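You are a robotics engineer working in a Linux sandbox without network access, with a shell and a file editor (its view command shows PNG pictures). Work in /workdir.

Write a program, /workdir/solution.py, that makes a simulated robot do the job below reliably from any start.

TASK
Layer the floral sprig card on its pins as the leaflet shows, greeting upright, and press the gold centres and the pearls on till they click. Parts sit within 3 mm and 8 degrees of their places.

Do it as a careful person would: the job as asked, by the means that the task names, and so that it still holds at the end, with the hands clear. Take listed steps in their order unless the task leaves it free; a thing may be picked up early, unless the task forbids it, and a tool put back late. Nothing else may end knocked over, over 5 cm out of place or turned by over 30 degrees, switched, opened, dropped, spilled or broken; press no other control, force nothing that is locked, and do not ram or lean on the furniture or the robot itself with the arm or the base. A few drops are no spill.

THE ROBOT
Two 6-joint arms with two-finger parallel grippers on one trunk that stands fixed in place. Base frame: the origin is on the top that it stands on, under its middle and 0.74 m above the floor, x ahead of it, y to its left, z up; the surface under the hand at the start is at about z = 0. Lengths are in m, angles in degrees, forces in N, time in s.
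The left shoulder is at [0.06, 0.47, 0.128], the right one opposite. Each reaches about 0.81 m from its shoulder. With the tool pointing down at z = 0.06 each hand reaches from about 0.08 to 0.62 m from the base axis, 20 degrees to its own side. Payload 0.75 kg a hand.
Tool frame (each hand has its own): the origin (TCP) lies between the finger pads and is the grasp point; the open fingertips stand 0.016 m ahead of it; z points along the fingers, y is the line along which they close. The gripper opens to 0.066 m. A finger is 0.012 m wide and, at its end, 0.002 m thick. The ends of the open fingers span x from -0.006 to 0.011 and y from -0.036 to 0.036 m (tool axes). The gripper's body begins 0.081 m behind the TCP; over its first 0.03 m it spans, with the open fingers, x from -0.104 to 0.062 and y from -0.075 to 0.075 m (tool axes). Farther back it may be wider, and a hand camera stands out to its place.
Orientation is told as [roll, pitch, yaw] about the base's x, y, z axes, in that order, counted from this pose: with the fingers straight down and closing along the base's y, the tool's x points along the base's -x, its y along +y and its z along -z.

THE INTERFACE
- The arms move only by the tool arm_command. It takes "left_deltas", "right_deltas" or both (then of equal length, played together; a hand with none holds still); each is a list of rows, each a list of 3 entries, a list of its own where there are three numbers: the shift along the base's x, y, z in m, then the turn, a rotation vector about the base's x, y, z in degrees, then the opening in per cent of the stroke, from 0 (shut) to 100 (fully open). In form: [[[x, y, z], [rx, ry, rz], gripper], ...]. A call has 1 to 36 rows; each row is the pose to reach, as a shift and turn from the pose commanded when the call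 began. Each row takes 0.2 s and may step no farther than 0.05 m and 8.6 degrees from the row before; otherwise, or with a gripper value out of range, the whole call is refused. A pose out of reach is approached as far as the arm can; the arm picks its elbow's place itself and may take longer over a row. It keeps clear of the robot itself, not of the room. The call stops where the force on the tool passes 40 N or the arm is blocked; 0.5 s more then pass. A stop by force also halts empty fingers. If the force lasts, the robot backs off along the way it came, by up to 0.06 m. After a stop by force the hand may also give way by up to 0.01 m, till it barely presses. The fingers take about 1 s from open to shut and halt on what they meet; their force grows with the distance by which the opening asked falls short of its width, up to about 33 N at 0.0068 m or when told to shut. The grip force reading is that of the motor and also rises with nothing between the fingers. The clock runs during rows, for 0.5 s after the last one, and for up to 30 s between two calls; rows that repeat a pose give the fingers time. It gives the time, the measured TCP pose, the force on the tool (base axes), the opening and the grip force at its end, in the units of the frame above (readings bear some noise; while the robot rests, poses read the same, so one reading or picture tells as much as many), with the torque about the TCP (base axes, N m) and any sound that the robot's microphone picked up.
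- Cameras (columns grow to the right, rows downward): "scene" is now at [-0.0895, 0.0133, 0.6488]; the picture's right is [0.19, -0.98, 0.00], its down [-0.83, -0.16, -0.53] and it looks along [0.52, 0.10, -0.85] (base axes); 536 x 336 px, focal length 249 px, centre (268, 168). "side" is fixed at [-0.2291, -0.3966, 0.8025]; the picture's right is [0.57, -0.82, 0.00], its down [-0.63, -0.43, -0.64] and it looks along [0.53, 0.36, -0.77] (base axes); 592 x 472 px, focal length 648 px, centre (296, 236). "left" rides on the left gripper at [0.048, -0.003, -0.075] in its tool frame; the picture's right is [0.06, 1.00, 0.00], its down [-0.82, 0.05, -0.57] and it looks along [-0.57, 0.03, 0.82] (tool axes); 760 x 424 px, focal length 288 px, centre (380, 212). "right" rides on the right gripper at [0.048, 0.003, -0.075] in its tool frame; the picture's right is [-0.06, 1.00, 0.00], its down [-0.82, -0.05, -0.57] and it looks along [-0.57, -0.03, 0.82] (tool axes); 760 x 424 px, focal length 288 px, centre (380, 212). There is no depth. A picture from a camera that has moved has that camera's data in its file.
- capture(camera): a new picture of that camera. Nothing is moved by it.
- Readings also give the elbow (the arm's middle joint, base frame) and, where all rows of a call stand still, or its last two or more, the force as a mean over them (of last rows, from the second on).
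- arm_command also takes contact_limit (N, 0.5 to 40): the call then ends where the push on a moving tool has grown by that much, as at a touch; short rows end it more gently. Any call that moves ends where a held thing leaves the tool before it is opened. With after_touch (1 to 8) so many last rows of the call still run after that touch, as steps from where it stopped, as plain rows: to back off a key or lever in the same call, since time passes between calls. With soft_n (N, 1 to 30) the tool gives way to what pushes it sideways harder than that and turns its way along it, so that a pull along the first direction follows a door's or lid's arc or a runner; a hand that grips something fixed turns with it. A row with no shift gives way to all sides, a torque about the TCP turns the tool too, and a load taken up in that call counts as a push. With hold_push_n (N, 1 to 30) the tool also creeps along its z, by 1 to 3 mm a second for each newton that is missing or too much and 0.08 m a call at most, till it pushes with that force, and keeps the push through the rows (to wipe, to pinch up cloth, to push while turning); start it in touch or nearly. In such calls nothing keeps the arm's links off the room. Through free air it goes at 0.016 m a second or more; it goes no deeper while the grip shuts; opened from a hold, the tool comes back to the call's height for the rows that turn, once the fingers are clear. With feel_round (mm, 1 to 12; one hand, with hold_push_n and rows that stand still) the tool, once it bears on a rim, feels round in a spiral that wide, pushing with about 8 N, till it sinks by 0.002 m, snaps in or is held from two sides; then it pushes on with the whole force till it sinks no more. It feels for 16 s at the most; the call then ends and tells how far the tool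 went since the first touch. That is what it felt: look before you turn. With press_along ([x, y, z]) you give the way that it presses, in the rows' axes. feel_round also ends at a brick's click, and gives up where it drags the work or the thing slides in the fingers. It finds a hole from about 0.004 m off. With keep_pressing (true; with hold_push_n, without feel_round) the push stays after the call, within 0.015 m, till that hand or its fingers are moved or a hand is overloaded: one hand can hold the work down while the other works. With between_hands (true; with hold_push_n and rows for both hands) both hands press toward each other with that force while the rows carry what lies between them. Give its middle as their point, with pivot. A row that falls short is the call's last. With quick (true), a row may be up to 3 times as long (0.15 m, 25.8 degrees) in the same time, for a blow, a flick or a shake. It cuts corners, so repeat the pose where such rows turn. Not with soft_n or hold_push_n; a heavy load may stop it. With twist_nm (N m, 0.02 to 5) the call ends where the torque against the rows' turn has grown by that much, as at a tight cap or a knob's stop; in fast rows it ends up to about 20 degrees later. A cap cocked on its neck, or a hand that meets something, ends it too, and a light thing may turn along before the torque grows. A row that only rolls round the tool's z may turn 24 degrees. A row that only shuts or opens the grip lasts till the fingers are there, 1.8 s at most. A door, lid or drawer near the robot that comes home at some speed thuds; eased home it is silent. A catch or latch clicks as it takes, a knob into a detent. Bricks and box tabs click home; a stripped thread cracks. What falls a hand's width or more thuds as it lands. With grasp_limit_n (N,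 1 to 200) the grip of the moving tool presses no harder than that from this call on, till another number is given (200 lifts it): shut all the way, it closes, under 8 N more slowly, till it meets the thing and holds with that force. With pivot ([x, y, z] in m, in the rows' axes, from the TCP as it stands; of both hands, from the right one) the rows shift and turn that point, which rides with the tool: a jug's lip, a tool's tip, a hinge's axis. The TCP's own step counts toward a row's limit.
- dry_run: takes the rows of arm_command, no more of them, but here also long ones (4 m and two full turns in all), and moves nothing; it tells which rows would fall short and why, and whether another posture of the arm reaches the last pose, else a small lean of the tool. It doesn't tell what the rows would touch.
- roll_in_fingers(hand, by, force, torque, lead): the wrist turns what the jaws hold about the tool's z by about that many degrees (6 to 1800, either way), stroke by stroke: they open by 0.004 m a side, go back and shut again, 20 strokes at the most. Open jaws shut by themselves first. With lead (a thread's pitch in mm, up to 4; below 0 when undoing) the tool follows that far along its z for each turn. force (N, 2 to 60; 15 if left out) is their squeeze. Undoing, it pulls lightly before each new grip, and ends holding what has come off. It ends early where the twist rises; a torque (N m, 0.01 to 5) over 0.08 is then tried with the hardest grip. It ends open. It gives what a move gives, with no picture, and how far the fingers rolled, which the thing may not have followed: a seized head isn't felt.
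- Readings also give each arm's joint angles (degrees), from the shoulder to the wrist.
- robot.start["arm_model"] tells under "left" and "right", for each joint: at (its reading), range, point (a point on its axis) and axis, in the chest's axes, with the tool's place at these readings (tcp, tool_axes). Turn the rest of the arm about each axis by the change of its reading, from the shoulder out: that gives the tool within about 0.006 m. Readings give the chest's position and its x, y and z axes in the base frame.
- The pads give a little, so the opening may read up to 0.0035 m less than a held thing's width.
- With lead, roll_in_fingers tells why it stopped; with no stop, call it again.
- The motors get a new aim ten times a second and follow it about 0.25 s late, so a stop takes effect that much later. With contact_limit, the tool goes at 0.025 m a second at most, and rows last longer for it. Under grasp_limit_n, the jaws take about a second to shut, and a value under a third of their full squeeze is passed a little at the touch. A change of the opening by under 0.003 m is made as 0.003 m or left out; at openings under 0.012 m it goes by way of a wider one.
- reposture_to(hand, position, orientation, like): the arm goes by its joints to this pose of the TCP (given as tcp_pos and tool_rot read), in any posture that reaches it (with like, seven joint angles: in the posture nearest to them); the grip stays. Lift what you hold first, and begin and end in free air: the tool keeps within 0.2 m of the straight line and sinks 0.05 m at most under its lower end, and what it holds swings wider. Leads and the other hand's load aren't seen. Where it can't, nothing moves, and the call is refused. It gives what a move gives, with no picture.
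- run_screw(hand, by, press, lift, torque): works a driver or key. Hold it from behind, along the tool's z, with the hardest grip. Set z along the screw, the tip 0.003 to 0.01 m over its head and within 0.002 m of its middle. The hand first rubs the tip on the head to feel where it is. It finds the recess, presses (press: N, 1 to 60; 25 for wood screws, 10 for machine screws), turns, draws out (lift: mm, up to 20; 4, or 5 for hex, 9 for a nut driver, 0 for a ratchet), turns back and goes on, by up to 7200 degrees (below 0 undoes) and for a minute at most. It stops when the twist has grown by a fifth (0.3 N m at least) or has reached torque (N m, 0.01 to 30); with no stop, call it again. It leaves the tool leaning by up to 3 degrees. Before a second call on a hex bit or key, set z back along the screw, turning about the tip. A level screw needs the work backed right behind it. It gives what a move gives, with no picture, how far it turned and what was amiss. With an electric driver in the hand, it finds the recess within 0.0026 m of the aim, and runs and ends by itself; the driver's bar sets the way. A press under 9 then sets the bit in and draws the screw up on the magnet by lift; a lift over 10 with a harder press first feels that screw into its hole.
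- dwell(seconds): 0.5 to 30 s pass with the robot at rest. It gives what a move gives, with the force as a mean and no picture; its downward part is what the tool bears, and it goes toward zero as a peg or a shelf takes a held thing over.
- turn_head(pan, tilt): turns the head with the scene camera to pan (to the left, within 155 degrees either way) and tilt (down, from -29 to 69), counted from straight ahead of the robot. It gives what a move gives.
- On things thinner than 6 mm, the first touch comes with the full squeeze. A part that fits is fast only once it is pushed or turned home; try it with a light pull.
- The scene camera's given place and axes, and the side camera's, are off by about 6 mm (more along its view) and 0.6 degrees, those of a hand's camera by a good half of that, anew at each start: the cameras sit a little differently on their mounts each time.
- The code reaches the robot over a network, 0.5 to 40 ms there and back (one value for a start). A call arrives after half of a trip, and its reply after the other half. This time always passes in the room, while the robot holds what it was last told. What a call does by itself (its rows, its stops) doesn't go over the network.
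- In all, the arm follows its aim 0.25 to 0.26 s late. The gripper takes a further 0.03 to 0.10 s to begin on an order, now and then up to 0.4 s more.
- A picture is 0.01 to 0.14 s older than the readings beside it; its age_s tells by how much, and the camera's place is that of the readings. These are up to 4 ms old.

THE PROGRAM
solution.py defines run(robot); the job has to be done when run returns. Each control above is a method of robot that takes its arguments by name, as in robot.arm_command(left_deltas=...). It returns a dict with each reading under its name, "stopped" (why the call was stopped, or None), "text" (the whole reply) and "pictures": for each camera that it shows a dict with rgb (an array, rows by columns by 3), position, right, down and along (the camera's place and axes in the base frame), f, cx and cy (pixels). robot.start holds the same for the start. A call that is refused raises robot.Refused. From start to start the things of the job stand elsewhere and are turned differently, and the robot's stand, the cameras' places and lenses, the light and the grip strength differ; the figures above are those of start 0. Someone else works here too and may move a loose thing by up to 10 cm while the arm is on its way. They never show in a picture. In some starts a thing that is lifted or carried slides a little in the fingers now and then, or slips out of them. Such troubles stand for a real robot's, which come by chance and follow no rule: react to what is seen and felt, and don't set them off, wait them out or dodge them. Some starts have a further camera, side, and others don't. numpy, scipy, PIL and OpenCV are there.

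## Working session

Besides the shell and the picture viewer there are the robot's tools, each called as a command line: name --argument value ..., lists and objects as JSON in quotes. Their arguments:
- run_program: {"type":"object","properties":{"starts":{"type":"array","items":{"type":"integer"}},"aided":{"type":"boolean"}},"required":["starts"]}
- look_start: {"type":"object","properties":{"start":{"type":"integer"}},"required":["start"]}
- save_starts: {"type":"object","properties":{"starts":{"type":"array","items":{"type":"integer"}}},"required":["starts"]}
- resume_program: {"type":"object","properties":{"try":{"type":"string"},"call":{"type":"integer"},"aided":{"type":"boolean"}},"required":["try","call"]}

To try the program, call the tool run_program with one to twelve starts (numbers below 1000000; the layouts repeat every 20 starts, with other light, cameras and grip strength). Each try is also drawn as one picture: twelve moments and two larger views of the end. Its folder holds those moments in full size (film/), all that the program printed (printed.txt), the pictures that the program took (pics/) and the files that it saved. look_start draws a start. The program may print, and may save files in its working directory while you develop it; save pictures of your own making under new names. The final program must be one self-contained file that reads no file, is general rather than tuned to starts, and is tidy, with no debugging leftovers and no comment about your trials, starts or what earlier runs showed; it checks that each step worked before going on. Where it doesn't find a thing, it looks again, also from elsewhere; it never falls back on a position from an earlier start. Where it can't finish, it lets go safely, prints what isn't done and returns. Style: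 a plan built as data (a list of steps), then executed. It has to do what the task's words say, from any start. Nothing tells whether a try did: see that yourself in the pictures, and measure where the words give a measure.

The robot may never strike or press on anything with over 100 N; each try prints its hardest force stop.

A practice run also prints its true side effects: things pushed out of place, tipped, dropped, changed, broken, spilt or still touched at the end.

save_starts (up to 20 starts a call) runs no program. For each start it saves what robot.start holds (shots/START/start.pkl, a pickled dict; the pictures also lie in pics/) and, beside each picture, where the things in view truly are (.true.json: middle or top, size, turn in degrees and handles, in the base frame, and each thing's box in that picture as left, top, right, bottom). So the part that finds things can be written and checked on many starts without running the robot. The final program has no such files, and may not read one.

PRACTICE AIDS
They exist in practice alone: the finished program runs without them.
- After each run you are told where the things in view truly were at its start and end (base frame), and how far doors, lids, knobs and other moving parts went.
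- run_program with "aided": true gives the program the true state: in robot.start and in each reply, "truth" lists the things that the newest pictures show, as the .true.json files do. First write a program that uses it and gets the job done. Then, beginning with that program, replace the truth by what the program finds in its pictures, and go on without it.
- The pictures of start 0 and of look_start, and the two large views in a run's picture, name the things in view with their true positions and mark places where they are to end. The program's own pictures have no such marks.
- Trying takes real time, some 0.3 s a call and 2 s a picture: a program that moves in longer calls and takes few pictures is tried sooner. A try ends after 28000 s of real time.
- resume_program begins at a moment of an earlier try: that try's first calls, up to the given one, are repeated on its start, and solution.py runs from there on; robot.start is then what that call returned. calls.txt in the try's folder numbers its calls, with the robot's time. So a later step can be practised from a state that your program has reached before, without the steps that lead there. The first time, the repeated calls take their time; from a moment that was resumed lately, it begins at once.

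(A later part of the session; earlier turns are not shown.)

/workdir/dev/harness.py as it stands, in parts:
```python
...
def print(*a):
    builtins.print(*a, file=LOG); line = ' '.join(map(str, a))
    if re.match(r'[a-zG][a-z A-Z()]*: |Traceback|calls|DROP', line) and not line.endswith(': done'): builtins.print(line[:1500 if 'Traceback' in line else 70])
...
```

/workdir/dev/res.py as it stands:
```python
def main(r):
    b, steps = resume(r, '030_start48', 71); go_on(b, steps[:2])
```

View /workdir/runs/063_start316/film.png

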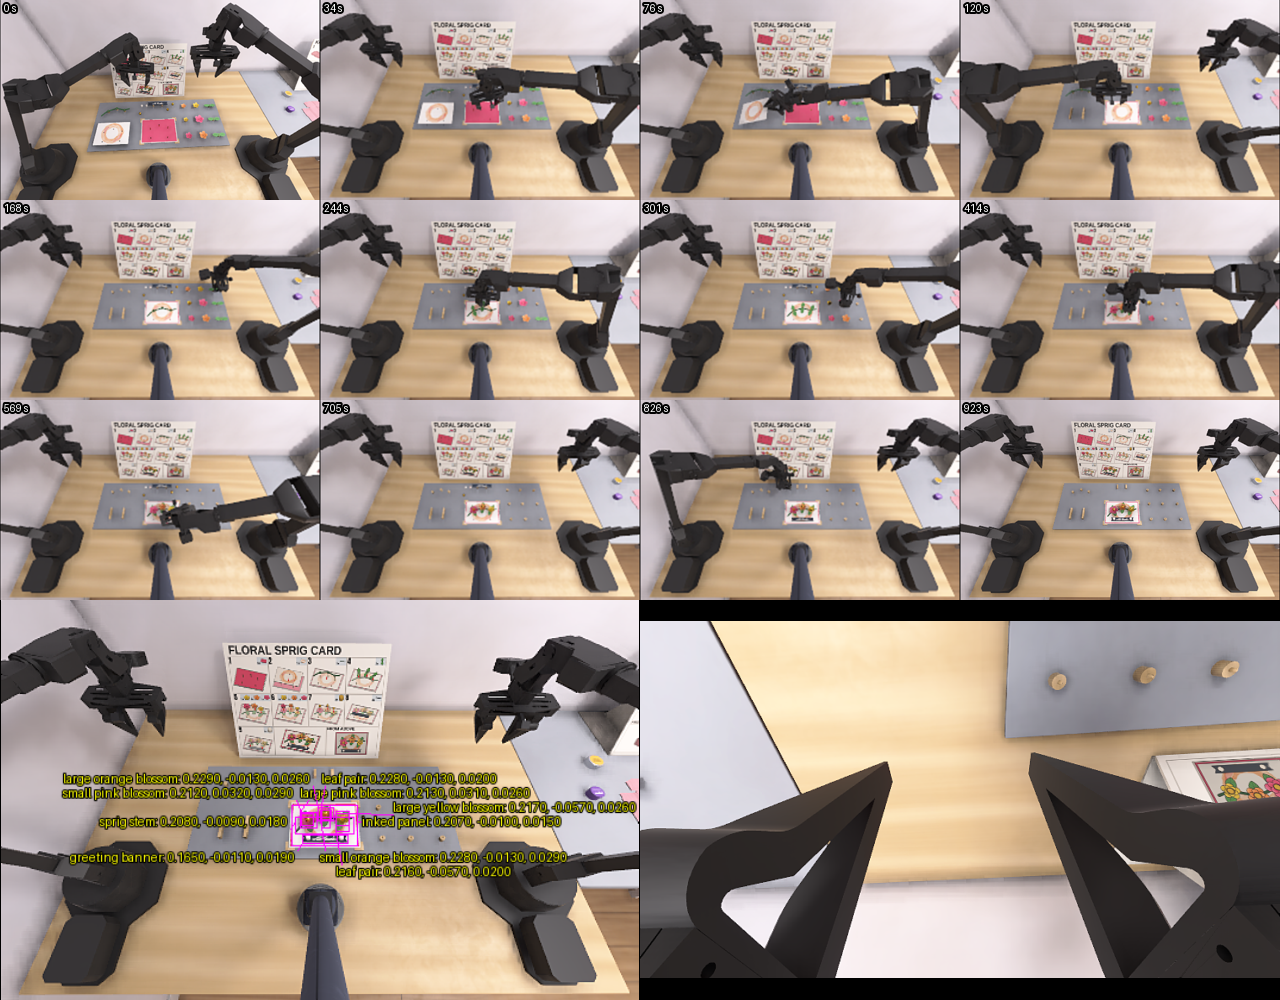

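```bash
cd /workdir; head -5 runs/063_start316/calls.txt | cut -c1-300; grep -n -i "stop\|left the" runs/063_start316/calls.txt | cut -c1-200 | head; ls runs/063_start316/pics | head -6; cat dev/show.py; cat dev/harness.py; cat dev/resany.py; cat dev/drop.py; cat dev/res.sh
```

```text
1 3.4 s arm_command
2 4.1 s reposture_to
3 6.9 s arm_command
4 7.6 s reposture_to
5 8.7 s turn_head
000_left.json
000_left.png
000_right.json
000_right.png
000_scene.json
000_scene.png
exec(open('/workdir/dev/lib.py').read())
def mkview(st,after=True):
    pic={**st['pic'],'rgb':cv2.imdecode(st['pic']['rgb'],1)}
    hand=st['after'] if after else st['hand']
    v=View(pic,st['grey'],hand@st['mount']); v.hide_fingers(hand,st['opening'])
    v.balance(BARE_MAT); T=kit()
    for n,t in T.items():
        if n in st['things']:
            t.pose=st['things_after'][n] if after else st['things'][n][0]; t.doubt=st['things'][n][1]; t.placed=st['things'][n][2]
    if st['held']: T[st['held']].pose=hand@(st['grip_after'] if after else st['grip'])
    if st['held']: t=T[st['held']]; t.shape=t.shape.gripped(unit(st['grip_after'][1,:3]*[1,1,0]),st.get('squash',1))
    if st.get('ring'): T['ring']=Thing('ring','ink',Ink(*st['ring'][0]),PANEL_TOP,*st['ring'][1:])
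    for side,(h,held,grip,w) in st.get('other_after',{}).items():
        if side!=st['side'] and held: T[held].pose=h@grip
    return v,T
if __name__=='__main__':
    looks,moves=load(sys.argv[1]); ims=[]
    opts=dict(a.split('=') for a in sys.argv[2:] if '=' in a); z=float(opts.get('z',1)); crop=eval(opts.get('crop','None'))
    for k in [int(a) for a in sys.argv[2:] if '=' not in a]:
        v,T=mkview(looks[k])
        if opts.get('raw'): v.free[:]=1; T={}
        im=draw(v,T.values(),z)
        if not opts.get('raw'):
            for p in PINS.values():
                px=v.project(np.array([p]))[0]
                if abs(px).max()<2000: cv2.circle(im,tuple(np.round(((px+.5)*z-.5)*16).astype(int)),24,(0,0,255),-1,cv2.LINE_AA,4)
        if crop: im=im[int(crop[1]*z):int(crop[3]*z),int(crop[0]*z):int(crop[2]*z)].copy()
        cv2.putText(im,str(k),(5,22),0,.8,(255,0,0),2); ims.append(im)
    sheet(ims,'s',int(opts.get('cols',2)),rot=False)

# ---- dev harness
import pickle, time, os
np.set_printoptions(precision=2, suppress=True, linewidth=220, legacy='1.25')
VERBOSE = True
def tilt(t): return np.arccos(np.clip(t[2, 2], -1, 1))
import builtins, re
LOG = open('log.txt', 'w', buffering=1)
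def print(*a):
    builtins.print(*a, file=LOG); line = ' '.join(map(str, a))
    if re.match(r'[a-zG][a-z A-Z()]*: |Traceback|calls|DROP', line) and not line.endswith(': done'): builtins.print(line[:1500 if 'Traceback' in line else 70])
class Rec:
    def __init__(s, robot): s.r = robot; s.start = robot.start; s.Refused = robot.Refused; s.n = 0; s.npic = 0; s.looks = []; s.truth = None; s.moves = []; s.wr = []
    def __getattr__(s, k):
        if k.startswith('__'): raise AttributeError(k)
        f = getattr(s.r, k)
        def g(**kw):
            out = f(**kw); s.n += 1
            if k == 'capture': s.pic = out['pictures'][kw['camera']]; s.truth = out.get('truth'); s.npic += 1
            else:
                s.last = out
                extra = [l for l in out['text'].split('\n') if not l.startswith(('left_', 'right_', 'chest', 'head', 'clock', 'stops so far', 'right joints', 'left joints'))]
                if extra: print('   call', s.n, extra)
            return out
        return g
def ringdump(b): return b.ring and ((b.ring.shape.points, b.ring.shape.ways), b.ring.pose, b.ring.doubt)
_look = Bench.look
def look(b, arm, *a, **k):
    r = b.robot
    st = dict(side=arm.side, hand=arm.hand, doubt=arm.doubt(), mount=arm.mount, grey=arm.grey, opening=arm.opening, held=arm.held and arm.held.name, squash=arm.squash, grip=arm.grip, grip_doubt=arm.grip_doubt,
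              things={n: (t.pose, t.doubt, t.placed, t.slack) for n, t in b.things.items()}, rough=[t.name for t in b.rough], q=arm.q, other={s: (o.hand, o.held and o.held.name, o.grip, o.opening) for s, o in b.arms.items()})
    st['ring'] = ringdump(b)
    v = _look(b, arm, *a, **k)
    st.update(call=r.n, pic={**r.pic, 'rgb': cv2.imencode('.png', r.pic['rgb'])[1]}, truth=r.truth, after=arm.hand, grip_after=arm.grip, things_after={n: t.pose for n, t in b.things.items()}); r.looks.append(st)
    e = difference(arm.hand, st['hand']); st['other_after'] = {s: (o.hand, o.held and o.held.name, o.grip, o.opening) for s, o in b.arms.items()}; h = a[0] if a else arm
    if VERBOSE: print(f'  look {len(r.looks)-1} call {r.n} {arm.side[0]} at', arm.hand[:3, 3].round(), 'innov', e[:3], 'hits', sum(m.hits for m in v.matches.values()), '/', sum(m.shown for m in v.matches.values()),
        *(('grip', h.grip[:3, 3], 'is', (h.hand @ h.grip)[:3, 3], Rotation.from_matrix((h.hand @ h.grip)[:3, :3]).as_euler('xyz', degrees=True).round(1), v.matches[h.held].hits, v.matches[h.held].shown) if h.held and h.held in v.matches else ()))
    return v
Bench.look = look
_read = Arm.read
def read(a, reply):
    _read(a, reply); a.pinch = reply[f'{a.side}_finger_force']; a.force = a.from_base[:3, :3] @ reply[f'{a.side}_contact_force']
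Arm.read = read
_send = Arm.send
def send(a, orders, *x, **k):
    q0 = a.q; o0 = a.order; out = _send(a, orders, *x, **k)
    a.robot.moves.append((a.robot.n, a.side, len(orders), q0, o0, a.q, a.order, a.leads.mean(0), a.hand, a.force, a.opening)); return out
Arm.send = send
_settle = Arm.settle
def settle(a, goal, tol, *x, **k):
    n = len(a.robot.moves); pt = np.array(k.get('point', x[0] if x else (0, 0, 0)), float); e0 = apply(goal, pt) - apply(a.hand, pt); ok = _settle(a, goal, tol, *x, **k)
    E = np.array([e0] + [apply(goal, pt) - apply(m[8], pt) for m in a.robot.moves[n:]])
    if VERBOSE: print('  settle', ok, 'xy', np.hypot(E[:, 0], E[:, 1]).round(1), 'z', E[:, 2].round(1), 'rot', (difference(goal, a.hand)[3:] / DEG).round(1), 'F', a.force.round())
    return ok
Arm.settle = settle
STATE = dict(k=0, step=None, b=None)
def checkpoint(b):
    r = b.robot; st = STATE['step']
    open(f'ck_{r.n}.pkl', 'wb').write(pickle.dumps(dict(dump(b), k=STATE['k'], thing=st and st.thing and st.thing.name, misses=st and st.misses, base=getattr(b, 'true_base', None))))
    print('CHECKPOINT', r.n, 'step', STATE['k'], 'clock', r.last.get('clock'))
def dump(b):
    return dict(ring=ringdump(b), bench={k: v for k, v in vars(b).items() if isinstance(v, (np.ndarray, int, float, str))}, things={n: {k: v for k, v in vars(t).items() if k != 'shape'} for n, t in b.things.items()}, rough=[t.name for t in b.rough],
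        arms={s: {**{k: v for k, v in vars(a).items() if k not in ('robot', 'chain', 'errors', 'held')}, 'held': a.held and a.held.name, 'errors': vars(a.errors), 'chain': vars(a.chain)} for s, a in b.arms.items()})
def restore(r, path):
    d = pickle.load(open(path, 'rb')); b = Bench.__new__(Bench); vars(b).update(d['bench']); b.robot = r; b.things = kit(); b.card, b.mat, b.panel = b.things['card'], b.things['mat'], b.things['panel']
    for n, t in d['things'].items():
        if n in b.things: vars(b.things[n]).update({k: v for k, v in t.items() if k not in ('name', 'colour', 'rest')})
    b.ring = d.get('ring') and Thing('ring', 'ink', Ink(*d['ring'][0]), PANEL_TOP, *d['ring'][1:], placed=True)
    b.rough = {b.things[n] for n in d['rough']}; b.arms = {}
    for s, x in d['arms'].items():
        a = b.arms[s] = Arm.__new__(Arm); a.adrift = True; vars(a).update(x); a.robot = r; a.held = x['held'] and b.things[x['held']]
        a.errors = Errors(); vars(a.errors).update(x['errors']); a.chain = Chain.__new__(Chain); vars(a.chain).update(x['chain'])
    return b, d
def tr(b, name):
    r = b.robot; out = []
    if getattr(b, 'true_base', None) is None: return out
    name = {'leaves': 'leaf', 'centre': 'gold'}.get(name, name)
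    for t in r.truth or []:
        if name in t['name']: out.append((apply(b.true_base, 1e3 * np.array(t['centre'])).round(1).tolist(), round(t['yaw'] + 90, 1), t['tilt'], t['foot_top_z']))
    return out
_carry_out = carry_out
def carry_out(b, step):
    STATE.update(step=step, b=b); r = b.robot
    if getattr(b, 'true_base', None) is None and r.start.get('truth') and STATE['k'] == 0:
        p = [t for t in r.start['truth'] if t['name'] == 'inked panel'][0]['centre']; b.true_base = pose((1e3*p[1]-230, -(1e3*p[0]+10), 0), turn(z=90*DEG))
    if STATE['k'] == 0: print('map', {n: None if t.pose is None else t.pose[:2, 3].round().tolist() for n, t in b.things.items()}, 'rough', [t.name for t in b.rough])
    checkpoint(b); _carry_out(b, step); t = step.thing
    print('PLACED', t.name, (difference(t.pose, step.target(t))[:3]).round(1), round(wrapped(heading(t.pose) - step.angle * DEG, t.shape.period) / DEG, 1), 'truth', tr(b, step.part)); STATE['k'] += 1; STATE['step'] = None
_regroup = regroup
def regroup(b, arm):
    if arm.side == 'left': print('  TROUBLE truth', tr(b, STATE['step'].part)); checkpoint(b)
    _regroup(b, arm)
    if arm.side == 'right': checkpoint(b)
_choose_grasp = choose_grasp
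def choose_grasp(b, s, t):
    out = _choose_grasp(b, s, t); print(' grasp', t.name, out[0].side, 'at', t.pose[:3, 3].round(1), 'yaw', round(heading(t.pose @ out[1] @ pose(rot=np.diag([1, -1, -1]))) / DEG), 'lean', round(180 - tilt(out[1]) / DEG), 'width', round(out[2], 1)); return out
_squeeze = Arm.squeeze
def squeeze(a, *x): _squeeze(a, *x); print('  squeezed', x, 'opening', round(a.opening, 1), 'pinch', a.pinch)
Arm.squeeze = squeeze
_push = Arm.push
def push(a, start, force):
    try: _push(a, start, force)
    finally: print('  push', force, a.hand[:3, 3], (difference(a.hand, a.truly(start)[0])[3:] / DEG).round(1), a.force, a.clicked)
Arm.push = push
_examine = Bench.examine
def examine(b, v, t, radius):
    p = t.pose; ok = _examine(b, v, t, radius)
    print('   examine', t.name, ok, v.matches[t].hits, v.matches[t].shown, 'moved', (t.pose - p)[:3, 3].round(1), 'to', t.pose[:3, 3].round(1), Rotation.from_matrix(t.pose[:3, :3]).as_euler('xyz', degrees=True).round(1)); return ok
Bench.examine = examine
_locate = Bench.locate
def locate(b, t, place):
    t0 = time.process_time(); ok = _locate(b, t, place)
    print('   locate', t.name, np.round(place), ok, *((t.pose[:3, 3].round(1), 'up', t.pose[:3, 2].round(2), 'yaw', round(heading(t.pose) / DEG), t.slack) if ok else ()), 'truth', tr(b, STATE['step'].part), 'cpu', round(time.process_time() - t0)); b.robot.looks[-1]['locate'] = (t.name, place)
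    return ok
Bench.locate = locate
real_run = run
def resume(r, run_name, call):
    b, d = restore(r, f'/workdir/runs/{run_name}/ck_{call}.pkl'); r.n = call; r.last = r.start; STATE['k'] = d['k']
    steps = [replace(s) for s in PLAN[d['k']:]]; steps[0].thing = d['thing'] and b.things[d['thing']]; steps[0].misses = d.get('misses') or 0; STATE['step'] = steps[0]
    return b, steps
def go_on(b, steps):
    try:
        for s in steps: carry_out(b, s)
    finally: leave(b)
def run(robot):
    r = Rec(robot); t0 = time.time()
    try: main(r)
    except Exception:
        import traceback; print(traceback.format_exc()[-1500:])
    finally:
        pickle.dump((r.looks, r.moves), open('data.pkl', 'wb')); print('calls', r.n, 'pics', r.npic, 'real', round(time.time() - t0), 'cpu', round(time.process_time()))
CANDS = [('061_start307', 662, 1)]
def main(r):
    def gap(c):
        d = pickle.load(open(f'/workdir/runs/{c[0]}/ck_{c[1]}.pkl', 'rb'))
        return sum(abs(d['arms'][s]['q'] - np.array(r.start[f'{s}_joint angles'])[JOINTS] * DEG).sum() for s in ('left', 'right'))
    c = min(CANDS, key=gap); print('RESUME', c, gap(c))
    b, steps = resume(r, c[0], c[1])
    for arm in b.arms.values():
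        with suppress(Trouble): regroup(b, arm)
    go_on(b, steps[:c[2]])
# staged drops, for practising the recovery
import random
DROP = dict(armed=None, rng=None, done=set())
CHANCE = lambda k: 0 if k == 0 else 0.3
_take = Arm.take
def take(arm, thing):
    _take(arm, thing); k = STATE['k']
    if k not in DROP['done']:
        DROP['done'].add(k)
        if DROP['rng'].random() < CHANCE(k): DROP['armed'] = [DROP['rng'].choice([0, 1, 1, 2, 3, 4]), DROP['rng'].random()]
Arm.take = take
_send2 = Arm.send
def send(a, orders, openings=None, **k):
    d = DROP['armed']
    if d and a.held:
        if d[0] == 0:
            DROP['armed'] = None; asked = a.asked; orders = list(orders); n = int(d[1] * (len(orders) - 1))
            orders = (orders + orders[-1:] * 3)[:n + 3]
            _send2(a, orders, [asked] * n + [a.opening + 7] * 3, **k); print('DROP', a.held.name, a.hand[:3, 3].round())
            _send2(a, [a.eased()] * 3, asked); a.adrift = True
            raise Trouble('staged')
        d[0] -= 1
    return _send2(a, orders, openings, **k)
Arm.send = send
def main(r):
    DROP['rng'] = random.Random(str(r.start['left_tcp_pos']) + str(r.start['pictures']['scene']['position'])); real_run(r)
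#!/bin/bash
# res.sh RUN CALL [number of steps]
cd /workdir; echo "def main(r):
    b, steps = resume(r, '$1', $2); go_on(b, steps[:${3:-99}])" > dev/res.py; dev/build.sh res.py
```

```bash
cd /workdir; cat src/b_shapes.py src/c_vision.py
```

```text
# ---------------------------------------------------------------- the kit's shapes

MAT_TOP = 9.0
CARD_TOP = 14.0
PANEL_TOP = 16.3
HOLE = 2.47     # radius
PINS = {'pink': (-43, 5, 35.5), 'orange': (2, 21, 35.5), 'yellow': (46, 8, 35.5),
        'left': (-41, -42, 27.5), 'right': (41, -42, 27.5)}


class Flat:
    """A cut-out, given by its upper rim (anticlockwise), the height of its edge, and its holes."""
    halo = 0    # pixels by which its whole outline may seem swollen or shrunk

    def __init__(self, rim, edge, symmetry, holes=((0, 0),), thickness=3.7, spacing=1.5, printed=0):
        self.printed = printed      # radius within which print hides its own colour
        self.edge, self.period, self.top = edge, 2 * np.pi / symmetry, rim[:, 2].max()
        self.holes, self.thickness = at_height(np.reshape(holes, (-1, 2)), 0), thickness
        self.points, self.ways = along_edges(rim, spacing)
        self.radius = np.linalg.norm(self.points[:, :2], axis=1).max()
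        self.bore = np.zeros((2, 0, 3))

    def rests(self, leaning):
        """The ways in which it may lie on a level top, or lean on something, as poses."""
        if not leaning:
            return [pose(rot=turn(z=yaw)) for yaw in np.arange(0, self.period, 2 / self.radius)]
        ways = product(circle(1, np.arange(8) * np.pi / 4), (25 * DEG, 50 * DEG), np.arange(0, self.period, 4 / self.radius))
        return [pose((0, 0, 0.5 * self.radius * np.sin(lean)), turn(*lean * axis) @ turn(z=yaw)) for axis, lean, yaw in ways]

    def gripped(self, axis, scale):
        """The shape squeezed along an axis, with its holes open to view."""
        shape, squeeze = copy(self), np.eye(3) + (scale - 1) * np.outer(axis, axis)
        shape.points, shape.ways = self.points @ squeeze, unit(self.ways @ squeeze)
        ring = at_height(circle(HOLE, -np.arange(24) * np.pi / 12), 0)
        shape.bore = np.array([(self.holes[:, None] + ring @ squeeze).reshape(-1, 3),
                               np.tile(unit(np.cross(ring, [0, 0, 1]) @ squeeze), (len(self.holes), 1))])
        return shape

    def span(self, middle, yaw):
        """The middle and the width of what the fingers close on, set about that middle with that yaw."""
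        across = (self.points - middle) @ turn(z=yaw)
        low, high = np.percentile(across[abs(across[:, 0]) < 6.5, 1], (0, 100))
        return middle + turn(z=yaw)[:, 1] * (low + high) / 2, high - low

    def cover(self, eye):
        facing = np.sum((eye - self.points) * np.cross(self.ways, [0, 0, 1]), axis=1) > 0
        return self.points - facing[:, None] * [0, 0, self.edge]

    def outline(self, eye):
        """Points of the outline as seen from the eye, and its direction there."""
        points, ways = self.bore
        slant = np.sum((eye - points) * np.cross(ways, [0, 0, 1]), axis=1) / eye[2]
        sight = self.thickness * np.linalg.norm((eye - points)[:, :2], axis=1) / eye[2]
        clear = 2 * HOLE * abs(slant) * self.thickness > sight ** 2
        points = points + (slant < 0)[:, None] * [0, 0, self.thickness]
        return np.vstack([self.cover(eye), points[clear]]), np.vstack([self.ways, ways[clear]])


class Round:
    """A convex turned body, given by (radius, height) pairs."""
    period, printed, halo, holes = 0.1, 0, 1.2, np.zeros((1, 3))

    def __init__(self, profile):
        angles = np.arange(48) * np.pi / 24
        self.points = np.vstack([at_height(circle(r, angles), z) for r, z in profile])
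        self.radius, _, self.top = self.points.max(axis=0)

    def rests(self, leaning):
        toppled = pose((-self.top / 2, 0, self.radius), turn(y=np.pi / (4 if leaning else 2)))
        return [np.eye(4), *(pose(rot=turn(z=yaw * 20 * DEG)) @ toppled for yaw in range(18))]

    def gripped(self, axis, scale):
        return self

    def span(self, middle, yaw):
        return middle, 2 * self.radius

    def cover(self, eye):
        sight = unit(-eye)
        across = unit(np.cross(sight, [0.01, 1, 0]))
        rays = self.points - eye
        flat = rays @ np.c_[across, np.cross(across, sight)] / (rays @ sight)[:, None]
        return self.points[cv2.convexHull(np.float32(flat * 1e3), returnPoints=False)[:, 0]]

    def outline(self, eye):
        return along_edges(self.cover(eye), 0.8)


def rectangle(half_x, half_y, z, edge, spacing=3.5):
    corners = np.array([[-1, -1], [1, -1], [1, 1], [-1, 1]]) * [half_x, half_y]
    return Flat(at_height(corners, z), edge, 2, [p[:2] for p in PINS.values()], edge, spacing)


def stem_shape(half_width=2.68, ring=7.14):
    """The stem, about its middle hole."""
    spine = np.array([(-72.8, -23.9), (-59.8, -8), *(PINS[c][:2] for c in ('pink', 'orange', 'yellow')), (71.8, 15.8)])
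    spine -= PINS['orange'][:2]
    rim = []
    for line in (spine, spine[::-1]):
        ways = np.unwrap(np.arctan2(*np.diff(line, axis=0).T[::-1]))
        for joint, before, after in zip(line[1:-1], ways, ways[1:]):
            if abs(joint[0]) < 50:
                neck = np.arcsin(half_width / ring)
                rim.append(joint + circle(ring, np.linspace(before - np.pi + neck, after - neck, 13)))
            else:
                rim.append(joint + circle(half_width, [(before + after - np.pi) / 2]))
        rim.append(line[-1] + circle(half_width, ways[-1] + np.linspace(-np.pi / 2, np.pi / 2, 5)))
    return Flat(at_height(np.vstack(rim), 3.1), 3.0, 1, spine[2:5], 3.1)


def leaf_shape():
    quarter = np.array([(32.9, 0), (30.4, 2.95), (27.3, 5.53), (24.3, 7.45), (21.3, 8.84), (18.2, 9.55), (15.2, 9.45),
                        (12.1, 8.58), (9.1, 7.22), (7.1, 5.4), (4.96, 5), (3.5, 6.1), (1.8, 6.8), (0, 7.05)])
    half = np.vstack([quarter, quarter[-2:0:-1] * [-1, 1]])
    return Flat(at_height(np.vstack([half, -half]), 2.5), 2.5, 2, thickness=2.5)


def blossom_shape(radius, height, cup):
    angles = np.array([-33, -29, -24, -18, -12, -6, 0, 6, 12, 18, 24, 29, 33]) * DEG
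    radii = radius * np.interp(abs(angles) / DEG, [0, 6, 12, 18, 24, 29, 33], [1, .985, .97, .923, .873, .795, .713])
    petal = at_height(circle(radii[:, None], angles), height - cup * (radius - radii * np.cos(angles)))
    return Flat(np.vstack([petal @ turn(z=k * 72 * DEG).T for k in range(5)]), 0, 5)


def banner_shape(length=55.85, width=9.03, notch=4.7):
    half = np.array([(length, -width), (length - notch, 0), (length, width)])
    return Flat(at_height(np.vstack([half, -half]), 5.0), 5.0, 2, [(-41, 0), (41, 0)], 5.0, printed=29)


def cap_shape(radius, height, dome):
    arc = np.linspace(0, np.pi / 2, 8)
    return Round([(radius, 0), *np.c_[radius * np.cos(arc), height - dome * (1 - np.sin(arc))]])


class Ink:
    """The edges of a print, each with the ink on its left."""
    top = halo = 0

    def __init__(self, points, ways):
        self.points, self.ways = points, ways

    def outline(self, eye):
        return self.points, self.ways

    def cover(self, eye):
        return self.points


class Fingers:
    """The edges of both fingers that the hand's own camera sees."""
    SIDE = np.array([(10.1, 15.9, -28), (4.85, 2.14, 0), (4.85, 0, 0), (-4.85, 0, 0), (-16.1, 3.2, -30)])
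    top = halo = 0

    def __init__(self, opening):
        self.sides = [(self.SIDE + [0, opening / 2, 0]) * [1, sign, 1] for sign in (1, -1)]

    def outline(self, eye):
        lines = [along_edges(side[k:k + 2][::sign], 1.0, closed=False)
                 for side, sign in zip(self.sides, (1, -1)) for k in (0, 2, 3)]
        return np.vstack([p[1:-1] for p, _ in lines]), np.vstack([w[1:-1] for _, w in lines])

    def cover(self, eye):
        return self.sides[0]


@dataclass(eq=False)
class Thing:
    name: str
    colour: str
    shape: object
    rest: float                 # height of its underside where it is laid out
    pose: np.ndarray = None     # None while its place is unknown
    doubt: np.ndarray = None    # covariance of the pose
    stand: np.ndarray = None    # points on top of the stand that it was laid out on
    trail: tuple = ()           # where it has been, the latest place first
    slack: tuple = (0, 0)       # how far its height (mm) and its lean (degrees) may be off
    placed: bool = False
    fast: bool = False          # whether it has clicked home

    @property
    def summit(self):
        return self.pose[2, 3] + self.shape.top

    @property
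    def toppled(self):
        return self.pose[2, 2] < 0.5

    @property
    def middle(self):
        return apply(self.pose, (0, 0, self.shape.top / 2))

    @property
    def on_stand(self):
        return self.rest > MAT_TOP and not self.placed and self.pose is not None and abs(self.pose[2, 3] - self.rest) < 0.1

    def note_stand(self):
        if self.on_stand:
            post = apply(self.pose, at_height(circle(7, np.arange(12) * np.pi / 6), 0))
            self.stand = post if len(self.shape.holes) == 1 else self.footprint()

    def note_place(self, place):
        self.trail = (place[:2], *(old for old in self.trail if np.hypot(*(place[:2] - old)) > 25))[:2]

    def lose(self, place):
        """Notes that it is no longer known where it lies, but that it may be near that place."""
        self.pose, self.placed = None, False
        self.note_place(place)

    def footprint(self):
        """Points all over the area under it."""
        return apply(self.pose, np.vstack([self.shape.points[::3] * [share, share, 0] for share in (0.25, 0.5, 0.75, 1)]))


def kit():
    leaves, centre, pearl = leaf_shape(), cap_shape(6.25, 14, 4.9), cap_shape(5.9, 11.7, 4.8)
    things = [
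        Thing('card', 'pink', rectangle(85.35, 60.4, 0.3, 0), CARD_TOP),
        Thing('mat', 'grey', rectangle(339.4, 139.5, MAT_TOP, MAT_TOP, 6), 0),
        Thing('panel', 'white', rectangle(82.29, 57.26, 2, 2), 23),
        Thing('banner', 'navy', banner_shape(), 23),
        Thing('large pink', 'pink', blossom_shape(23.3, 9.8, 0.25), 21),
        Thing('large orange', 'orange', blossom_shape(20.2, 9.8, 0.33), 21),
        Thing('large yellow', 'yellow', blossom_shape(17.74, 9.7, 0.40), 21),
        Thing('small pink', 'pink', blossom_shape(16.77, 8.9, 0.37), 21),
        Thing('small orange', 'orange', blossom_shape(14.55, 8.8, 0.54), 21),
        Thing('small yellow', 'yellow', blossom_shape(12.75, 8.8, 0.68), 21),
        *(Thing(f'leaves {k}', 'green', leaves, 21) for k in (1, 2, 3)),
        Thing('stem', 'green', stem_shape(), 21),
        *(Thing(f'centre {k}', 'gold', centre, MAT_TOP) for k in (1, 2, 3)),
        *(Thing(f'pearl {k}', 'pearl', pearl, MAT_TOP) for k in (1, 2)),
    ]
    return {thing.name: thing for thing in things}


# ---------------------------------------------------------------- pictures

# Lowest and highest hue in degrees, and least and full strength, of the log colours.
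HUES = {'pink': (-8, 40, 0.12, 0.7), 'orange': (-60, -35, 0.12, 0.95), 'yellow': (-95, -66, 0.12, 1.15),
        'gold': (-95, -52, 0.42, 1.15), 'green': (-155, -108, 0.12, 0.6)}


def log_colour(rgb):
    """Log red over green, log blue over green and log brightness."""
    logs = np.log(np.float32(rgb) + 6)
    return np.stack([logs[..., 0] - logs[..., 1], logs[..., 2] - logs[..., 1], logs.mean(-1)], -1)


def grey_of(rgb):
    """The colour that the grey things have in this picture: beside the wood, it is the bluest of the common ones."""
    colours = log_colour(cv2.GaussianBlur(rgb, (0, 0), 1))[::6, ::6].reshape(-1, 3)
    colours = colours[colours[:, 2] > np.percentile(colours[:, 2], 90) - 0.8]
    crowds = cKDTree(colours[:, :2]).query_ball_point(colours[:, :2], 0.03, return_length=True)
    grey = max(colours[crowds > 0.2 * crowds.max()], key=lambda colour: colour[1] - colour[0])
    for _ in range(3):
        grey = np.median(colours[np.hypot(*(colours - grey).T[:2]) < 0.04], axis=0)
    return np.float32(grey)


def hue_match(colour, seen, slack=0):
    low, high = HUES[colour][:2]
    hue = np.arctan2(seen[..., 1], seen[..., 0]) / DEG
    return ramp(hue + slack, low - 5, low + 5) * ramp(hue - slack, high + 5, high - 5)


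def rim_match(colour, inside, outside):
    """How much two colours look like the two sides of the rim of a thing of that colour (0 to 1)."""
    strength, lighter = np.hypot(inside[..., 0], inside[..., 1]), inside[..., 2] - outside[..., 2]
    beside = np.hypot(outside[..., 0], outside[..., 1])
    if colour == 'ink':
        return ramp((inside - outside) @ [1, -1, 0], 0.05, 0.12) * ramp(beside, 0.25, 0.15)
    if colour == 'dark':
        return ramp(lighter, -0.25, -0.55)
    if colour == 'navy':
        return ramp(lighter, -0.12, -0.3) * ramp(inside[..., 1] - inside[..., 0], 0, 0.08)
    if colour == 'white':
        return ramp(strength, 0.28, 0.18) * np.maximum(ramp(lighter, 0.06, 0.18), ramp(beside, 0.1, 0.3))
    if colour == 'pearl':
        jump = np.hypot((inside - outside) @ [1, -1, 0] / 0.08, lighter / 0.4)
        return ramp(strength, 0.4, 0.28) * ramp(inside @ [1, -1, 0], -0.02, 0.04) * ramp(jump, 0.45, 1)
    if colour == 'grey':
        return ramp(strength, 0.2, 0.1) * ramp(outside[..., 0] - outside[..., 1], 0.12, 0.25)
    contrast = 0.55 * ramp(np.linalg.norm(inside - outside, axis=-1), 0.05, 0.16)
    if colour == 'gold':        # it mirrors what lies beside it, but for the blue
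        on_yellow = ramp(outside[..., 1], -0.6, -0.8)
        ends = np.maximum((1 - on_yellow) * ramp((outside - inside)[..., 1], 0.08, 0.25), on_yellow * contrast)
        return ramp(inside[..., 1], -0.15, -0.4) * ramp(inside[..., 0], 0, 0.12) * ends
    kept = np.sum(inside[..., :2] * outside[..., :2], axis=-1) / (strength ** 2 + 1e-6)
    return hue_match(colour, inside, 8) * ramp(strength - HUES[colour][2], 0, 0.13) * np.maximum(ramp(kept, 0.8, 0.55), contrast)


def sample(image, px):
    return cv2.remap(image, np.float32(px[..., 0]), np.float32(px[..., 1]), cv2.INTER_LINEAR)


def fill(mask, px, value=1):
    cv2.fillPoly(mask, [np.int32(np.clip(px, -3e4, 3e4) * 16)], value, shift=4)


class View:
    """One picture, with the pose of its camera as far as it is known."""

    def __init__(self, picture, grey, camera):
        self.rgb = np.float32(picture['rgb'])
        self.colours = log_colour(cv2.GaussianBlur(self.rgb, (0, 0), 0.7)) - grey
        self.camera, self.matches = camera, defaultdict(Match)
        self.focal, self.centre = picture['f'], np.array([picture['cx'], picture['cy']]) - 0.5
        self.free = np.pad(np.ones(np.subtract(self.rgb.shape[:2], 2), np.float32), 1)

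    def balance(self, points):
        """Makes the colour that most of these points have the grey one. Returns the change."""
        px = self.project(points)[None]
        seen = sample(self.colours, px)[sample(self.free, px) > 0.5]
        change = np.median(seen, axis=0) if len(seen) > 40 else np.zeros(3, np.float32)
        self.colours -= change
        return change

    def project(self, points):
        local = apply(inverse(self.camera), points)
        return self.centre + self.focal * local[:, :2] / np.maximum(local[:, 2:], 5)

    def plan(self, where, xs, ys):
        """The colours on a grid in the level plane of that pose, and where they are in plain view."""
        grid = np.stack(np.meshgrid(xs, ys), -1)
        px = self.project(apply(where, at_height(grid.reshape(-1, 2), 0))).reshape(grid.shape)
        return sample(self.colours, px), sample(self.free, px)

    def on_level(self, px, z):
        """Where the rays through these pixels meet the height z."""
        rays = at_height((np.atleast_2d(px) - self.centre) / self.focal, 1) @ self.camera[:3, :3].T
        return self.camera[:3, 3] + rays * (z - self.camera[2, 3]) / np.minimum(rays[:, 2:], -0.02)

    def eye(self, where):
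        return apply(inverse(where), self.camera[:3, 3])

    def cover(self, shape, where):
        return self.project(apply(where, shape.cover(self.eye(where))))

    def share(self, thing):
        """How much of the thing's outline is in plain view."""
        return sample(self.free, self.cover(thing.shape, thing.pose)[None]).mean()

    def without(self, things):
        """This view with the things blanked out."""
        view = copy(self)
        view.free = self.free.copy()
        for thing in things:
            fill(view.free, self.cover(thing.shape, thing.pose), 0)
        return view

    def distance(self, thing):
        return np.linalg.norm((thing.pose - self.camera)[:3, 3])

    def hide_fingers(self, hand, opening):
        rows, columns = self.free.shape
        for side in Fingers(max(opening - 0.6, 0)).sides:
            knee, *tip, back = self.project(apply(hand, side))
            outward = np.sign(knee[0] - tip[0][0])
            knee = knee + 0.6 * (knee - tip[0])
            border = knee + [outward * columns, -40]
            far = back + 8 * (back - tip[-1])
            fill(self.free, np.array([border, knee, *tip, far, [border[0], 9 * rows]]), 0)

    def find_edges(self, px, normals, colour, reach, free):
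        """For each pixel, how far along its normal the colour ends, and whether it does."""
        steps = np.arange(-reach - 3, reach + 4)
        lines = px[:, None] + steps[None, :, None] * normals[:, None]
        seen, clear = sample(self.colours, lines), sample(free, lines)

        def shifted(values, k):
            return values[:, 3 + k:len(steps) - 3 + k]

        score = np.minimum(np.minimum(shifted(clear, -3), shifted(clear, 3)), shifted(clear, 0))
        for k in (2, 3):
            score = np.minimum(score, rim_match(colour, shifted(seen, -k), shifted(seen, k)))
        slope = np.linalg.norm(shifted(seen, 1) - shifted(seen, -1), axis=-1)
        score = score * (0.3 + 0.7 * slope / (np.max(slope * (score > 0.3), axis=1, keepdims=True) + 1e-6))
        best = np.argmax(score * (1 - 0.5 * abs(steps[3:-3]) / (reach + 1)), axis=1)
        found = score[np.arange(len(best)), best] > 0.25
        offsets = steps[3:-3][best].astype(float)
        for _ in range(2):
            profile = sample(self.rgb, px[:, None] + (offsets[:, None] + np.linspace(-3, 3, 13))[..., None] * normals[:, None])
            outside = profile[:, -2:].mean(1)
            jump = profile[:, :2].mean(1) - outside
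            key = jump - 0.6 * jump.mean(1, keepdims=True) * (colour in (*HUES, 'ink', 'pearl'))
            share = np.einsum('nkc,nc->nk', profile - outside[:, None], key) / (np.sum(jump * key, 1)[:, None] + 1e-6)
            offsets += np.clip(0.5 * np.clip(share[:, 1:-1], -0.3, 1.3).sum(1) - 2.75, -1.5, 1.5)
        return offsets, found & (np.linalg.norm(jump, axis=1) > 15)

    def outline(self, shape, where):
        """Points of a shape's outline, with their pixels and the outward normals there."""
        points, ways = shape.outline(self.eye(where))
        px = self.project(apply(where, points))
        return points, px, unit(self.project(apply(where, points + 0.1 * ways)) - px) @ [[0, 1], [-1, 0]]

    def rim_shares(self, thing, where, shifts):
        """For each shift of that pose, how much of the thing's outline would lie on rims of its colour."""
        points, _, normals = self.outline(thing.shape, where)
        some = np.linspace(0, len(points), 35, endpoint=False).astype(int)
        px = self.project((shifts[:, None] + apply(where, points[some])).reshape(-1, 3)).reshape(len(shifts), -1, 2)
        sides = (sample(self.colours, px + side * normals[some]) for side in (-2.5, 2.5))
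        return np.mean(rim_match(thing.colour, *sides) * sample(self.free, px), axis=1)

    def trace(self, thing, reach, free):
        """Points of the thing's outline that show, each with the pixel and normal of the edge found there."""
        points, px, normals = self.outline(thing.shape, thing.pose)
        depth = apply(inverse(self.camera) @ thing.pose, points)[:, 2]
        shown = (sample(free, px[None])[0] > 0.5) & (depth > 20)
        points, px, normals = points[shown], px[shown], normals[shown]
        if not shown.any():
            return points, px, px, 0
        offsets, found = self.find_edges(px, normals, thing.colour, reach, free)
        return points[found], (px + offsets[:, None] * normals)[found], normals[found], shown.sum()

    def misfit(self, where, points, px, normals):
        """Pixels from the outline to its edges, and their change with a shift of each point."""
        world = apply(where, points)
        local = apply(inverse(self.camera), world)
        slopes = np.c_[normals, -np.sum(normals * local[:, :2], 1) / local[:, 2]] * self.focal / local[:, 2:]
        return np.sum((px - self.project(world)) * normals, 1), slopes @ self.camera[:3, :3].T, world


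@dataclass
class Match:
    """How well a thing's outline lies on the edges of a picture."""
    shown: int = 0
    hits: int = 0

    def good(self, share=0.5, least=12):
        return self.hits >= max(least, share * self.shown)


def reaches_for(pixels):
    """How far to look for edges in each round of a fit."""
    return [reach for reach in (40, 28, 20, 14, 10, 7, 5, 3, 3) if reach <= max(pixels, 5)]


def align(view, things, camera_doubt, pivot, reaches):
    """Fits the camera and the things to the picture, each as far as its doubt allows.

    The camera's doubt is that of a twist about the pivot. Returns the twist
    that was made, the doubt that is left of it, and each thing's match.
    """
    mount = inverse(pose(pivot)) @ view.camera
    priors = [pose(pivot)] + [thing.pose for thing in things]
    weights = [np.linalg.inv(d + 1e-12 * np.eye(6)) for d in [camera_doubt] + [thing.doubt for thing in things]]
    twists = np.zeros((len(priors), 6))
    matches = {thing: Match() for thing in things}
    for reach in reaches:
        free, traces = view.free.copy(), {}
        for thing in sorted(things, key=lambda t: -t.summit):
            traces[thing] = view.trace(thing, reach, free)
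            fill(free, view.cover(thing.shape, thing.pose), 0)
        scale = max(0.45, (reach - 1.5) / 3.5)
        for _ in range(3):
            normal, pull = np.zeros((twists.size, twists.size)), np.zeros(twists.size)
            for k, weight in enumerate(weights):
                normal[6 * k:6 * k + 6, 6 * k:6 * k + 6] = weight
                pull[6 * k:6 * k + 6] = -weight @ twists[k]
            for k, thing in enumerate(things, 1):
                errors, slopes, world = view.misfit(thing.pose, *traces[thing][:3])
                halo = thing.shape.halo
                uneven = errors - np.clip(np.median(errors) if len(errors) else 0, -halo, halo)
                matches[thing] = Match(traces[thing][3], int(np.sum(abs(uneven) < 1.0)))
                rows = np.c_[-slopes, -np.cross(world - pivot - twists[0, :3], slopes),
                             slopes, np.cross(world - thing.pose[:3, 3], slopes)]
                trust = 0.4 / (scale ** 2 + uneven ** 2)
                weighted = trust[:, None] * (rows - trust @ rows * halo ** 2 / (1 + halo ** 2 * trust.sum()))
                index = np.r_[:6, 6 * k:6 * k + 6]
                normal[np.ix_(index, index)] += rows.T @ weighted
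                pull[index] += errors @ weighted
            doubts = np.linalg.inv(normal)
            twists += (doubts @ pull).reshape(-1, 6)
            view.camera = nudged(priors[0], twists[0]) @ mount
            for k, thing in enumerate(things, 1):
                thing.pose = nudged(priors[k], twists[k])
    for k, thing in enumerate(things, 1):
        thing.doubt = doubts[6 * k:6 * k + 6, 6 * k:6 * k + 6]
    return twists[0], doubts[:6, :6], matches


def fit(view, thing, pixels):
    """Fits one thing to a picture whose camera is known, from so many pixels away. Returns its match."""
    return align(view, [thing], spread(0, 0, 0, 0), np.zeros(3), reaches_for(pixels))[2][thing]


def fit_all(views, thing, pixels):
    """Fits one thing to several pictures. Returns the least share of its outline that one of them shows."""
    doubt = thing.doubt
    for reach in reaches_for(pixels):
        thing.doubt = doubt
        matches = [align(view, [thing], spread(0, 0, 0, 0), np.zeros(3), [reach])[2][thing] for view in views]
    wholes = [len(view.outline(thing.shape, thing.pose)[0]) for view in views]
    return min(match.hits / max(match.shown, 0.8 * whole) for match, whole in zip(matches, wholes))


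def likely_poses(views, thing, middle, others, leaning):
    """The poses near the middle, up to 21 mm above it, in which the thing best suits the pictures."""
    if thing.shape.radius > 40:
        spots = [spot(view, thing, middle, 60, middle[2] + rise + 8 * leaning, others)[1] for view in views for rise in (0, 12)]
        return [where for where in spots if where is not None]
    across = np.arange(-36, 37, 2 if leaning else 1.5)
    shifts, found = np.array(list(product(across, across, np.arange(0, 22, 3.5)))), []
    for twin in (other for other in others if other.shape is thing.shape):
        shifts = shifts[np.linalg.norm((middle + shifts - twin.pose[:3, 3])[:, :2], axis=1) > 9]
    for rest in thing.shape.rests(leaning):
        where = pose(middle) @ rest
        shares = sum(view.rim_shares(thing, where, shifts) for view in views)
        found.append((shares.max(), pose(shifts[shares.argmax()]) @ where))
    return [where for _, where in sorted(found, key=lambda pair: -pair[0])[:8]]


def evidence(colour, seen, free):
    """How much each point of a top view has that colour."""
    strength = np.hypot(seen[..., 0], seen[..., 1])
    if colour in HUES:
        return hue_match(colour, seen) * ramp(strength + 0.08, *HUES[colour][2:])
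    plain = (strength < 0.08) & (free > 0)
    level = np.median(seen[plain, 2]) if plain.any() else 0
    plain = np.float32(plain & (abs(seen[..., 2] - level) < 0.2))
    level += cv2.GaussianBlur(plain * (seen[..., 2] - level), (0, 0), 15) / (cv2.GaussianBlur(plain, (0, 0), 15) + 0.01)
    if colour == 'pearl':
        return ramp(seen @ [1, -1, 0], 0.01, 0.09) * ramp(strength, 0.21, 0.14) * ramp(seen[..., 2] - level, -0.5, -0.2)
    if colour == 'white':
        return ramp(seen[..., 2] - level, 0.02, 0.25) * ramp(strength, 0.28, 0.15)
    return ramp(seen[..., 2] - level, -0.15, -0.5) * ramp(seen[..., 1] - seen[..., 0], -0.05, 0.08)


def coloured(view, thing):
    """How much of the thing's area in the picture has its colour."""
    inside = np.zeros_like(view.free)
    fill(inside, view.cover(thing.shape, thing.pose))
    inside *= view.free
    return np.sum(evidence(thing.colour, view.colours, view.free) * inside) / (inside.sum() + 1)


def spot(view, thing, middle, radius, height, others=(), yaw=0, play=np.pi):
    """Seeks the thing lying level within the radius of that middle. Returns a score (0 to 1) and its pose."""
    size = thing.shape.radius
    cell = max(0.5, size / 40, np.max(radius) / 220)
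    level, pad = height + 0.7 * thing.shape.top, int((size + 12) / cell)
    half = np.int32(np.broadcast_to(radius, 2) / cell)
    grid = np.stack(np.meshgrid(*(np.arange(-h - pad, h + pad + 1) for h in half)), -1) * cell + middle[:2]
    px = view.project(at_height(grid.reshape(-1, 2), level)).reshape(grid.shape)
    taken = np.zeros_like(view.free)
    for other in others:
        fill(taken, view.cover(other.shape, other.pose))
    free, vacant = sample(view.free, px), 1 - sample(cv2.dilate(taken, np.ones((3, 3))), px)
    shows = np.float32(evidence(thing.colour, sample(view.colours, px), free * vacant) * free * vacant)
    unprinted = np.hypot(*np.mgrid[-pad:pad + 1, -pad:pad + 1]) * cell >= thing.shape.printed
    band = cv2.getStructuringElement(cv2.MORPH_ELLIPSE, (2 * int(max(4 / cell, 2)) + 1,) * 2)
    play, best = min(play, thing.shape.period / 2), (0, None)
    for turned in np.arange(-play, play, min(3 / size, 0.12)):
        where = pose([*middle[:2], height], turn(z=yaw + turned))
        inside = np.zeros((2 * pad + 1,) * 2, np.float32)
        fill(inside, (view.on_level(view.cover(thing.shape, where), level) - where[:3, 3])[:, :2] / cell + pad)
        own, around = inside * unprinted, cv2.dilate(inside, band) - inside
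        scores = cv2.matchTemplate(shows, own / own.sum() - 0.8 * around / around.sum(), cv2.TM_CCORR)
        _, score, _, place = cv2.minMaxLoc(scores)
        if score > best[0]:
            best = (score, nudged(where, np.r_[(place - half) * cell, 0, 0, 0, 0]))
    return best


def ink_skew(view, thing):
    """Above 0 where the print's tall letters point to the thing's top, below 0 where it is upside down."""
    heights = np.arange(-7, 7.1, 0.25)
    seen, free = view.plan(raised(thing.pose, thing.shape.top), np.arange(-28, 28, 0.4), heights)
    light = seen[:, free.min(axis=0) > 0.5, 2]
    if light.shape[1] < 20:
        return 0
    dark, bright = np.percentile(light, (25, 95))
    ink = ramp(light, (dark + bright) / 2, bright).sum(axis=1) + 1e-6
    heights -= np.average(heights, weights=ink)
    return np.average(heights ** 3, weights=ink) / np.average(heights ** 2, weights=ink) ** 1.5


def printed_ring(view):
    """The ring that is printed on the laid panel, as a thing to take bearings from."""
    view = view.without(Thing('pin', 'gold', cap_shape(3.5, top, 1), 0, pose((x, y, 1))) for x, y, top in PINS.values())
    level, corner = pose((0, 0, PANEL_TOP)), np.array([-70, -52])
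    warmth = cv2.GaussianBlur(view.plan(level, *(np.arange(c, -c, 0.5) for c in corner))[0] @ [1, -1, 0], (0, 0), 1.2)
    rims = cv2.findContours(np.uint8(warmth > np.percentile(warmth, 35) + 0.11), cv2.RETR_LIST, cv2.CHAIN_APPROX_NONE)[0]
    edges = [along_edges(at_height(corner + rim[::-4, 0] / 2, 0), 2.2) for rim in rims if len(rim) > 100]
    if not edges:
        return None
    ring = Thing('ring', 'ink', Ink(*map(np.vstack, zip(*edges))), PANEL_TOP, level, spread(0.15, 0.1, 0.1, 0.15), placed=True)
    _, px, normals, _ = view.trace(ring, 3, view.free)
    points, onward = (view.on_level(p, PANEL_TOP) - level[:3, 3] for p in (px, px + normals @ [[0, -1], [1, 0]]))
    return replace(ring, shape=Ink(points, unit(onward - points))) if len(points) > 40 else None
```

```bash
cd /workdir; python3 - <<'E'
import re
L=[l.split() for l in open('runs/063_start316/calls.txt')]
caps=[(int(l[0]),float(l[1])) for l in L if l[3]=='capture']
import glob
P=sorted(glob.glob('runs/063_start316/pics/*.png'))
print(len(caps),len(P),P[:6])
for k,(c,t) in enumerate(caps):
    if 430<t<600: print(k,c,t,end=' | ')
E
cat dev/lib.py | head -60; cat dev/all.py
```

```text
173 177 ['runs/063_start316/pics/000_left.png', 'runs/063_start316/pics/000_right.png', 'runs/063_start316/pics/000_scene.png', 'runs/063_start316/pics/000_side.png', 'runs/063_start316/pics/007_scene.png', 'runs/063_start316/pics/009_left.png']
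87 341 436.9 | 88 343 441.0 | 89 344 441.2 | 90 351 450.5 | 91 355 454.7 | 92 362 464.0 | 93 364 465.0 | 94 366 466.1 | 95 371 470.5 | 96 373 474.3 | 97 376 476.9 | 98 387 489.5 | 99 389 492.9 | 100 395 500.7 | 101 399 505.4 | 102 401 506.5 | 103 403 507.6 | 104 405 508.6 | 105 411 514.0 | 106 413 518.9 | 107 416 521.8 | 108 424 530.9 | 109 426 536.0 | 110 428 537.8 | 111 432 541.9 | 112 434 543.7 | 113 441 552.0 | 114 443 553.9 | 115 446 570.8 | 116 449 573.6 | 117 461 586.1 | 118 463 591.9 | 119 465 593.6 | 120 467 594.7 | 121 469 595.7 | import sys,pickle,json,time,glob,os; sys.path.insert(0,'/workdir/dev')
exec(compile(''.join(open(f).read() for f in sorted(glob.glob('/workdir/src/[a-y]_*.py'))),'/tmp/all.py','exec')); open('/tmp/all.py','w').write(''.join(open(f).read() for f in sorted(glob.glob('/workdir/src/[a-y]_*.py'))))
from ld import sheet,load,plot
np.set_printoptions(precision=2,suppress=True,linewidth=220,legacy='1.25')
def draw(view,things,zoom=1):
    im=view.rgb.copy(); im[view.free<.5]*=np.array([1,1,1.6]); im=cv2.resize(np.clip(im,0,255).astype(np.uint8),None,fx=zoom,fy=zoom,interpolation=cv2.INTER_CUBIC)
    for t in things:
        if t.pose is None: continue
        for p in view.project(apply(t.pose,t.shape.outline(view.eye(t.pose))[0])):
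            if abs(p).max()<2000: cv2.circle(im,tuple(np.round(((p+.5)*zoom-.5)*16).astype(int)),10,(0,255,255),-1,cv2.LINE_AA,4)
    return im
def main(r): real_run(r)
```

```bash
cd /workdir; python3 - <<'E'
import cv2,numpy as np,glob
ims=[]
for c in (355,426,432,434,441,443,446,449,461,463,465,467):
    f=glob.glob(f'runs/063_start316/pics/{c:03d}_*.png')[0]; im=cv2.imread(f)[40:340,170:590].copy()
    cv2.putText(im,str(c),(5,22),0,.8,(0,0,255),2); ims.append(im)
cv2.imwrite('v/s.png',np.vstack([np.hstack(ims[i:i+4]) for i in (0,4,8)]))
E
sed -n 425,470p runs/063_start316/calls.txt | tr '\n' ';'
```

```text
425 536.0 s arm_command;426 536.0 s capture;427 537.7 s arm_command;428 537.8 s capture;429 539.4 s arm_command;430 540.9 s arm_command;431 541.9 s arm_command;432 541.9 s capture;433 543.7 s arm_command;434 543.7 s capture;435 545.0 s arm_command;436 545.9 s arm_command;437 546.8 s arm_command;438 547.8 s arm_command;439 548.6 s reposture_to;440 552.0 s arm_command;441 552.0 s capture;442 553.8 s arm_command;443 553.9 s capture;444 569.0 s arm_command;445 570.7 s arm_command;446 570.8 s capture;447 572.1 s arm_command;448 573.6 s arm_command;449 573.6 s capture;450 575.4 s arm_command;451 576.7 s arm_command;452 578.0 s arm_command;453 579.4 s arm_command;454 580.3 s arm_command;455 581.2 s arm_command;456 582.1 s arm_command;457 583.1 s arm_command;458 584.0 s arm_command;459 584.9 s arm_command;460 586.1 s arm_command;461 586.1 s capture;462 591.9 s arm_command;463 591.9 s capture;464 593.5 s arm_command;465 593.6 s capture;466 594.6 s arm_command;467 594.7 s capture;468 595.7 s arm_command;469 595.7 s capture;470 597.0 s arm_command;Traceback (most recent call last):
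  File "<stdin>", line 4, in <module>
IndexError: list index out of range
```

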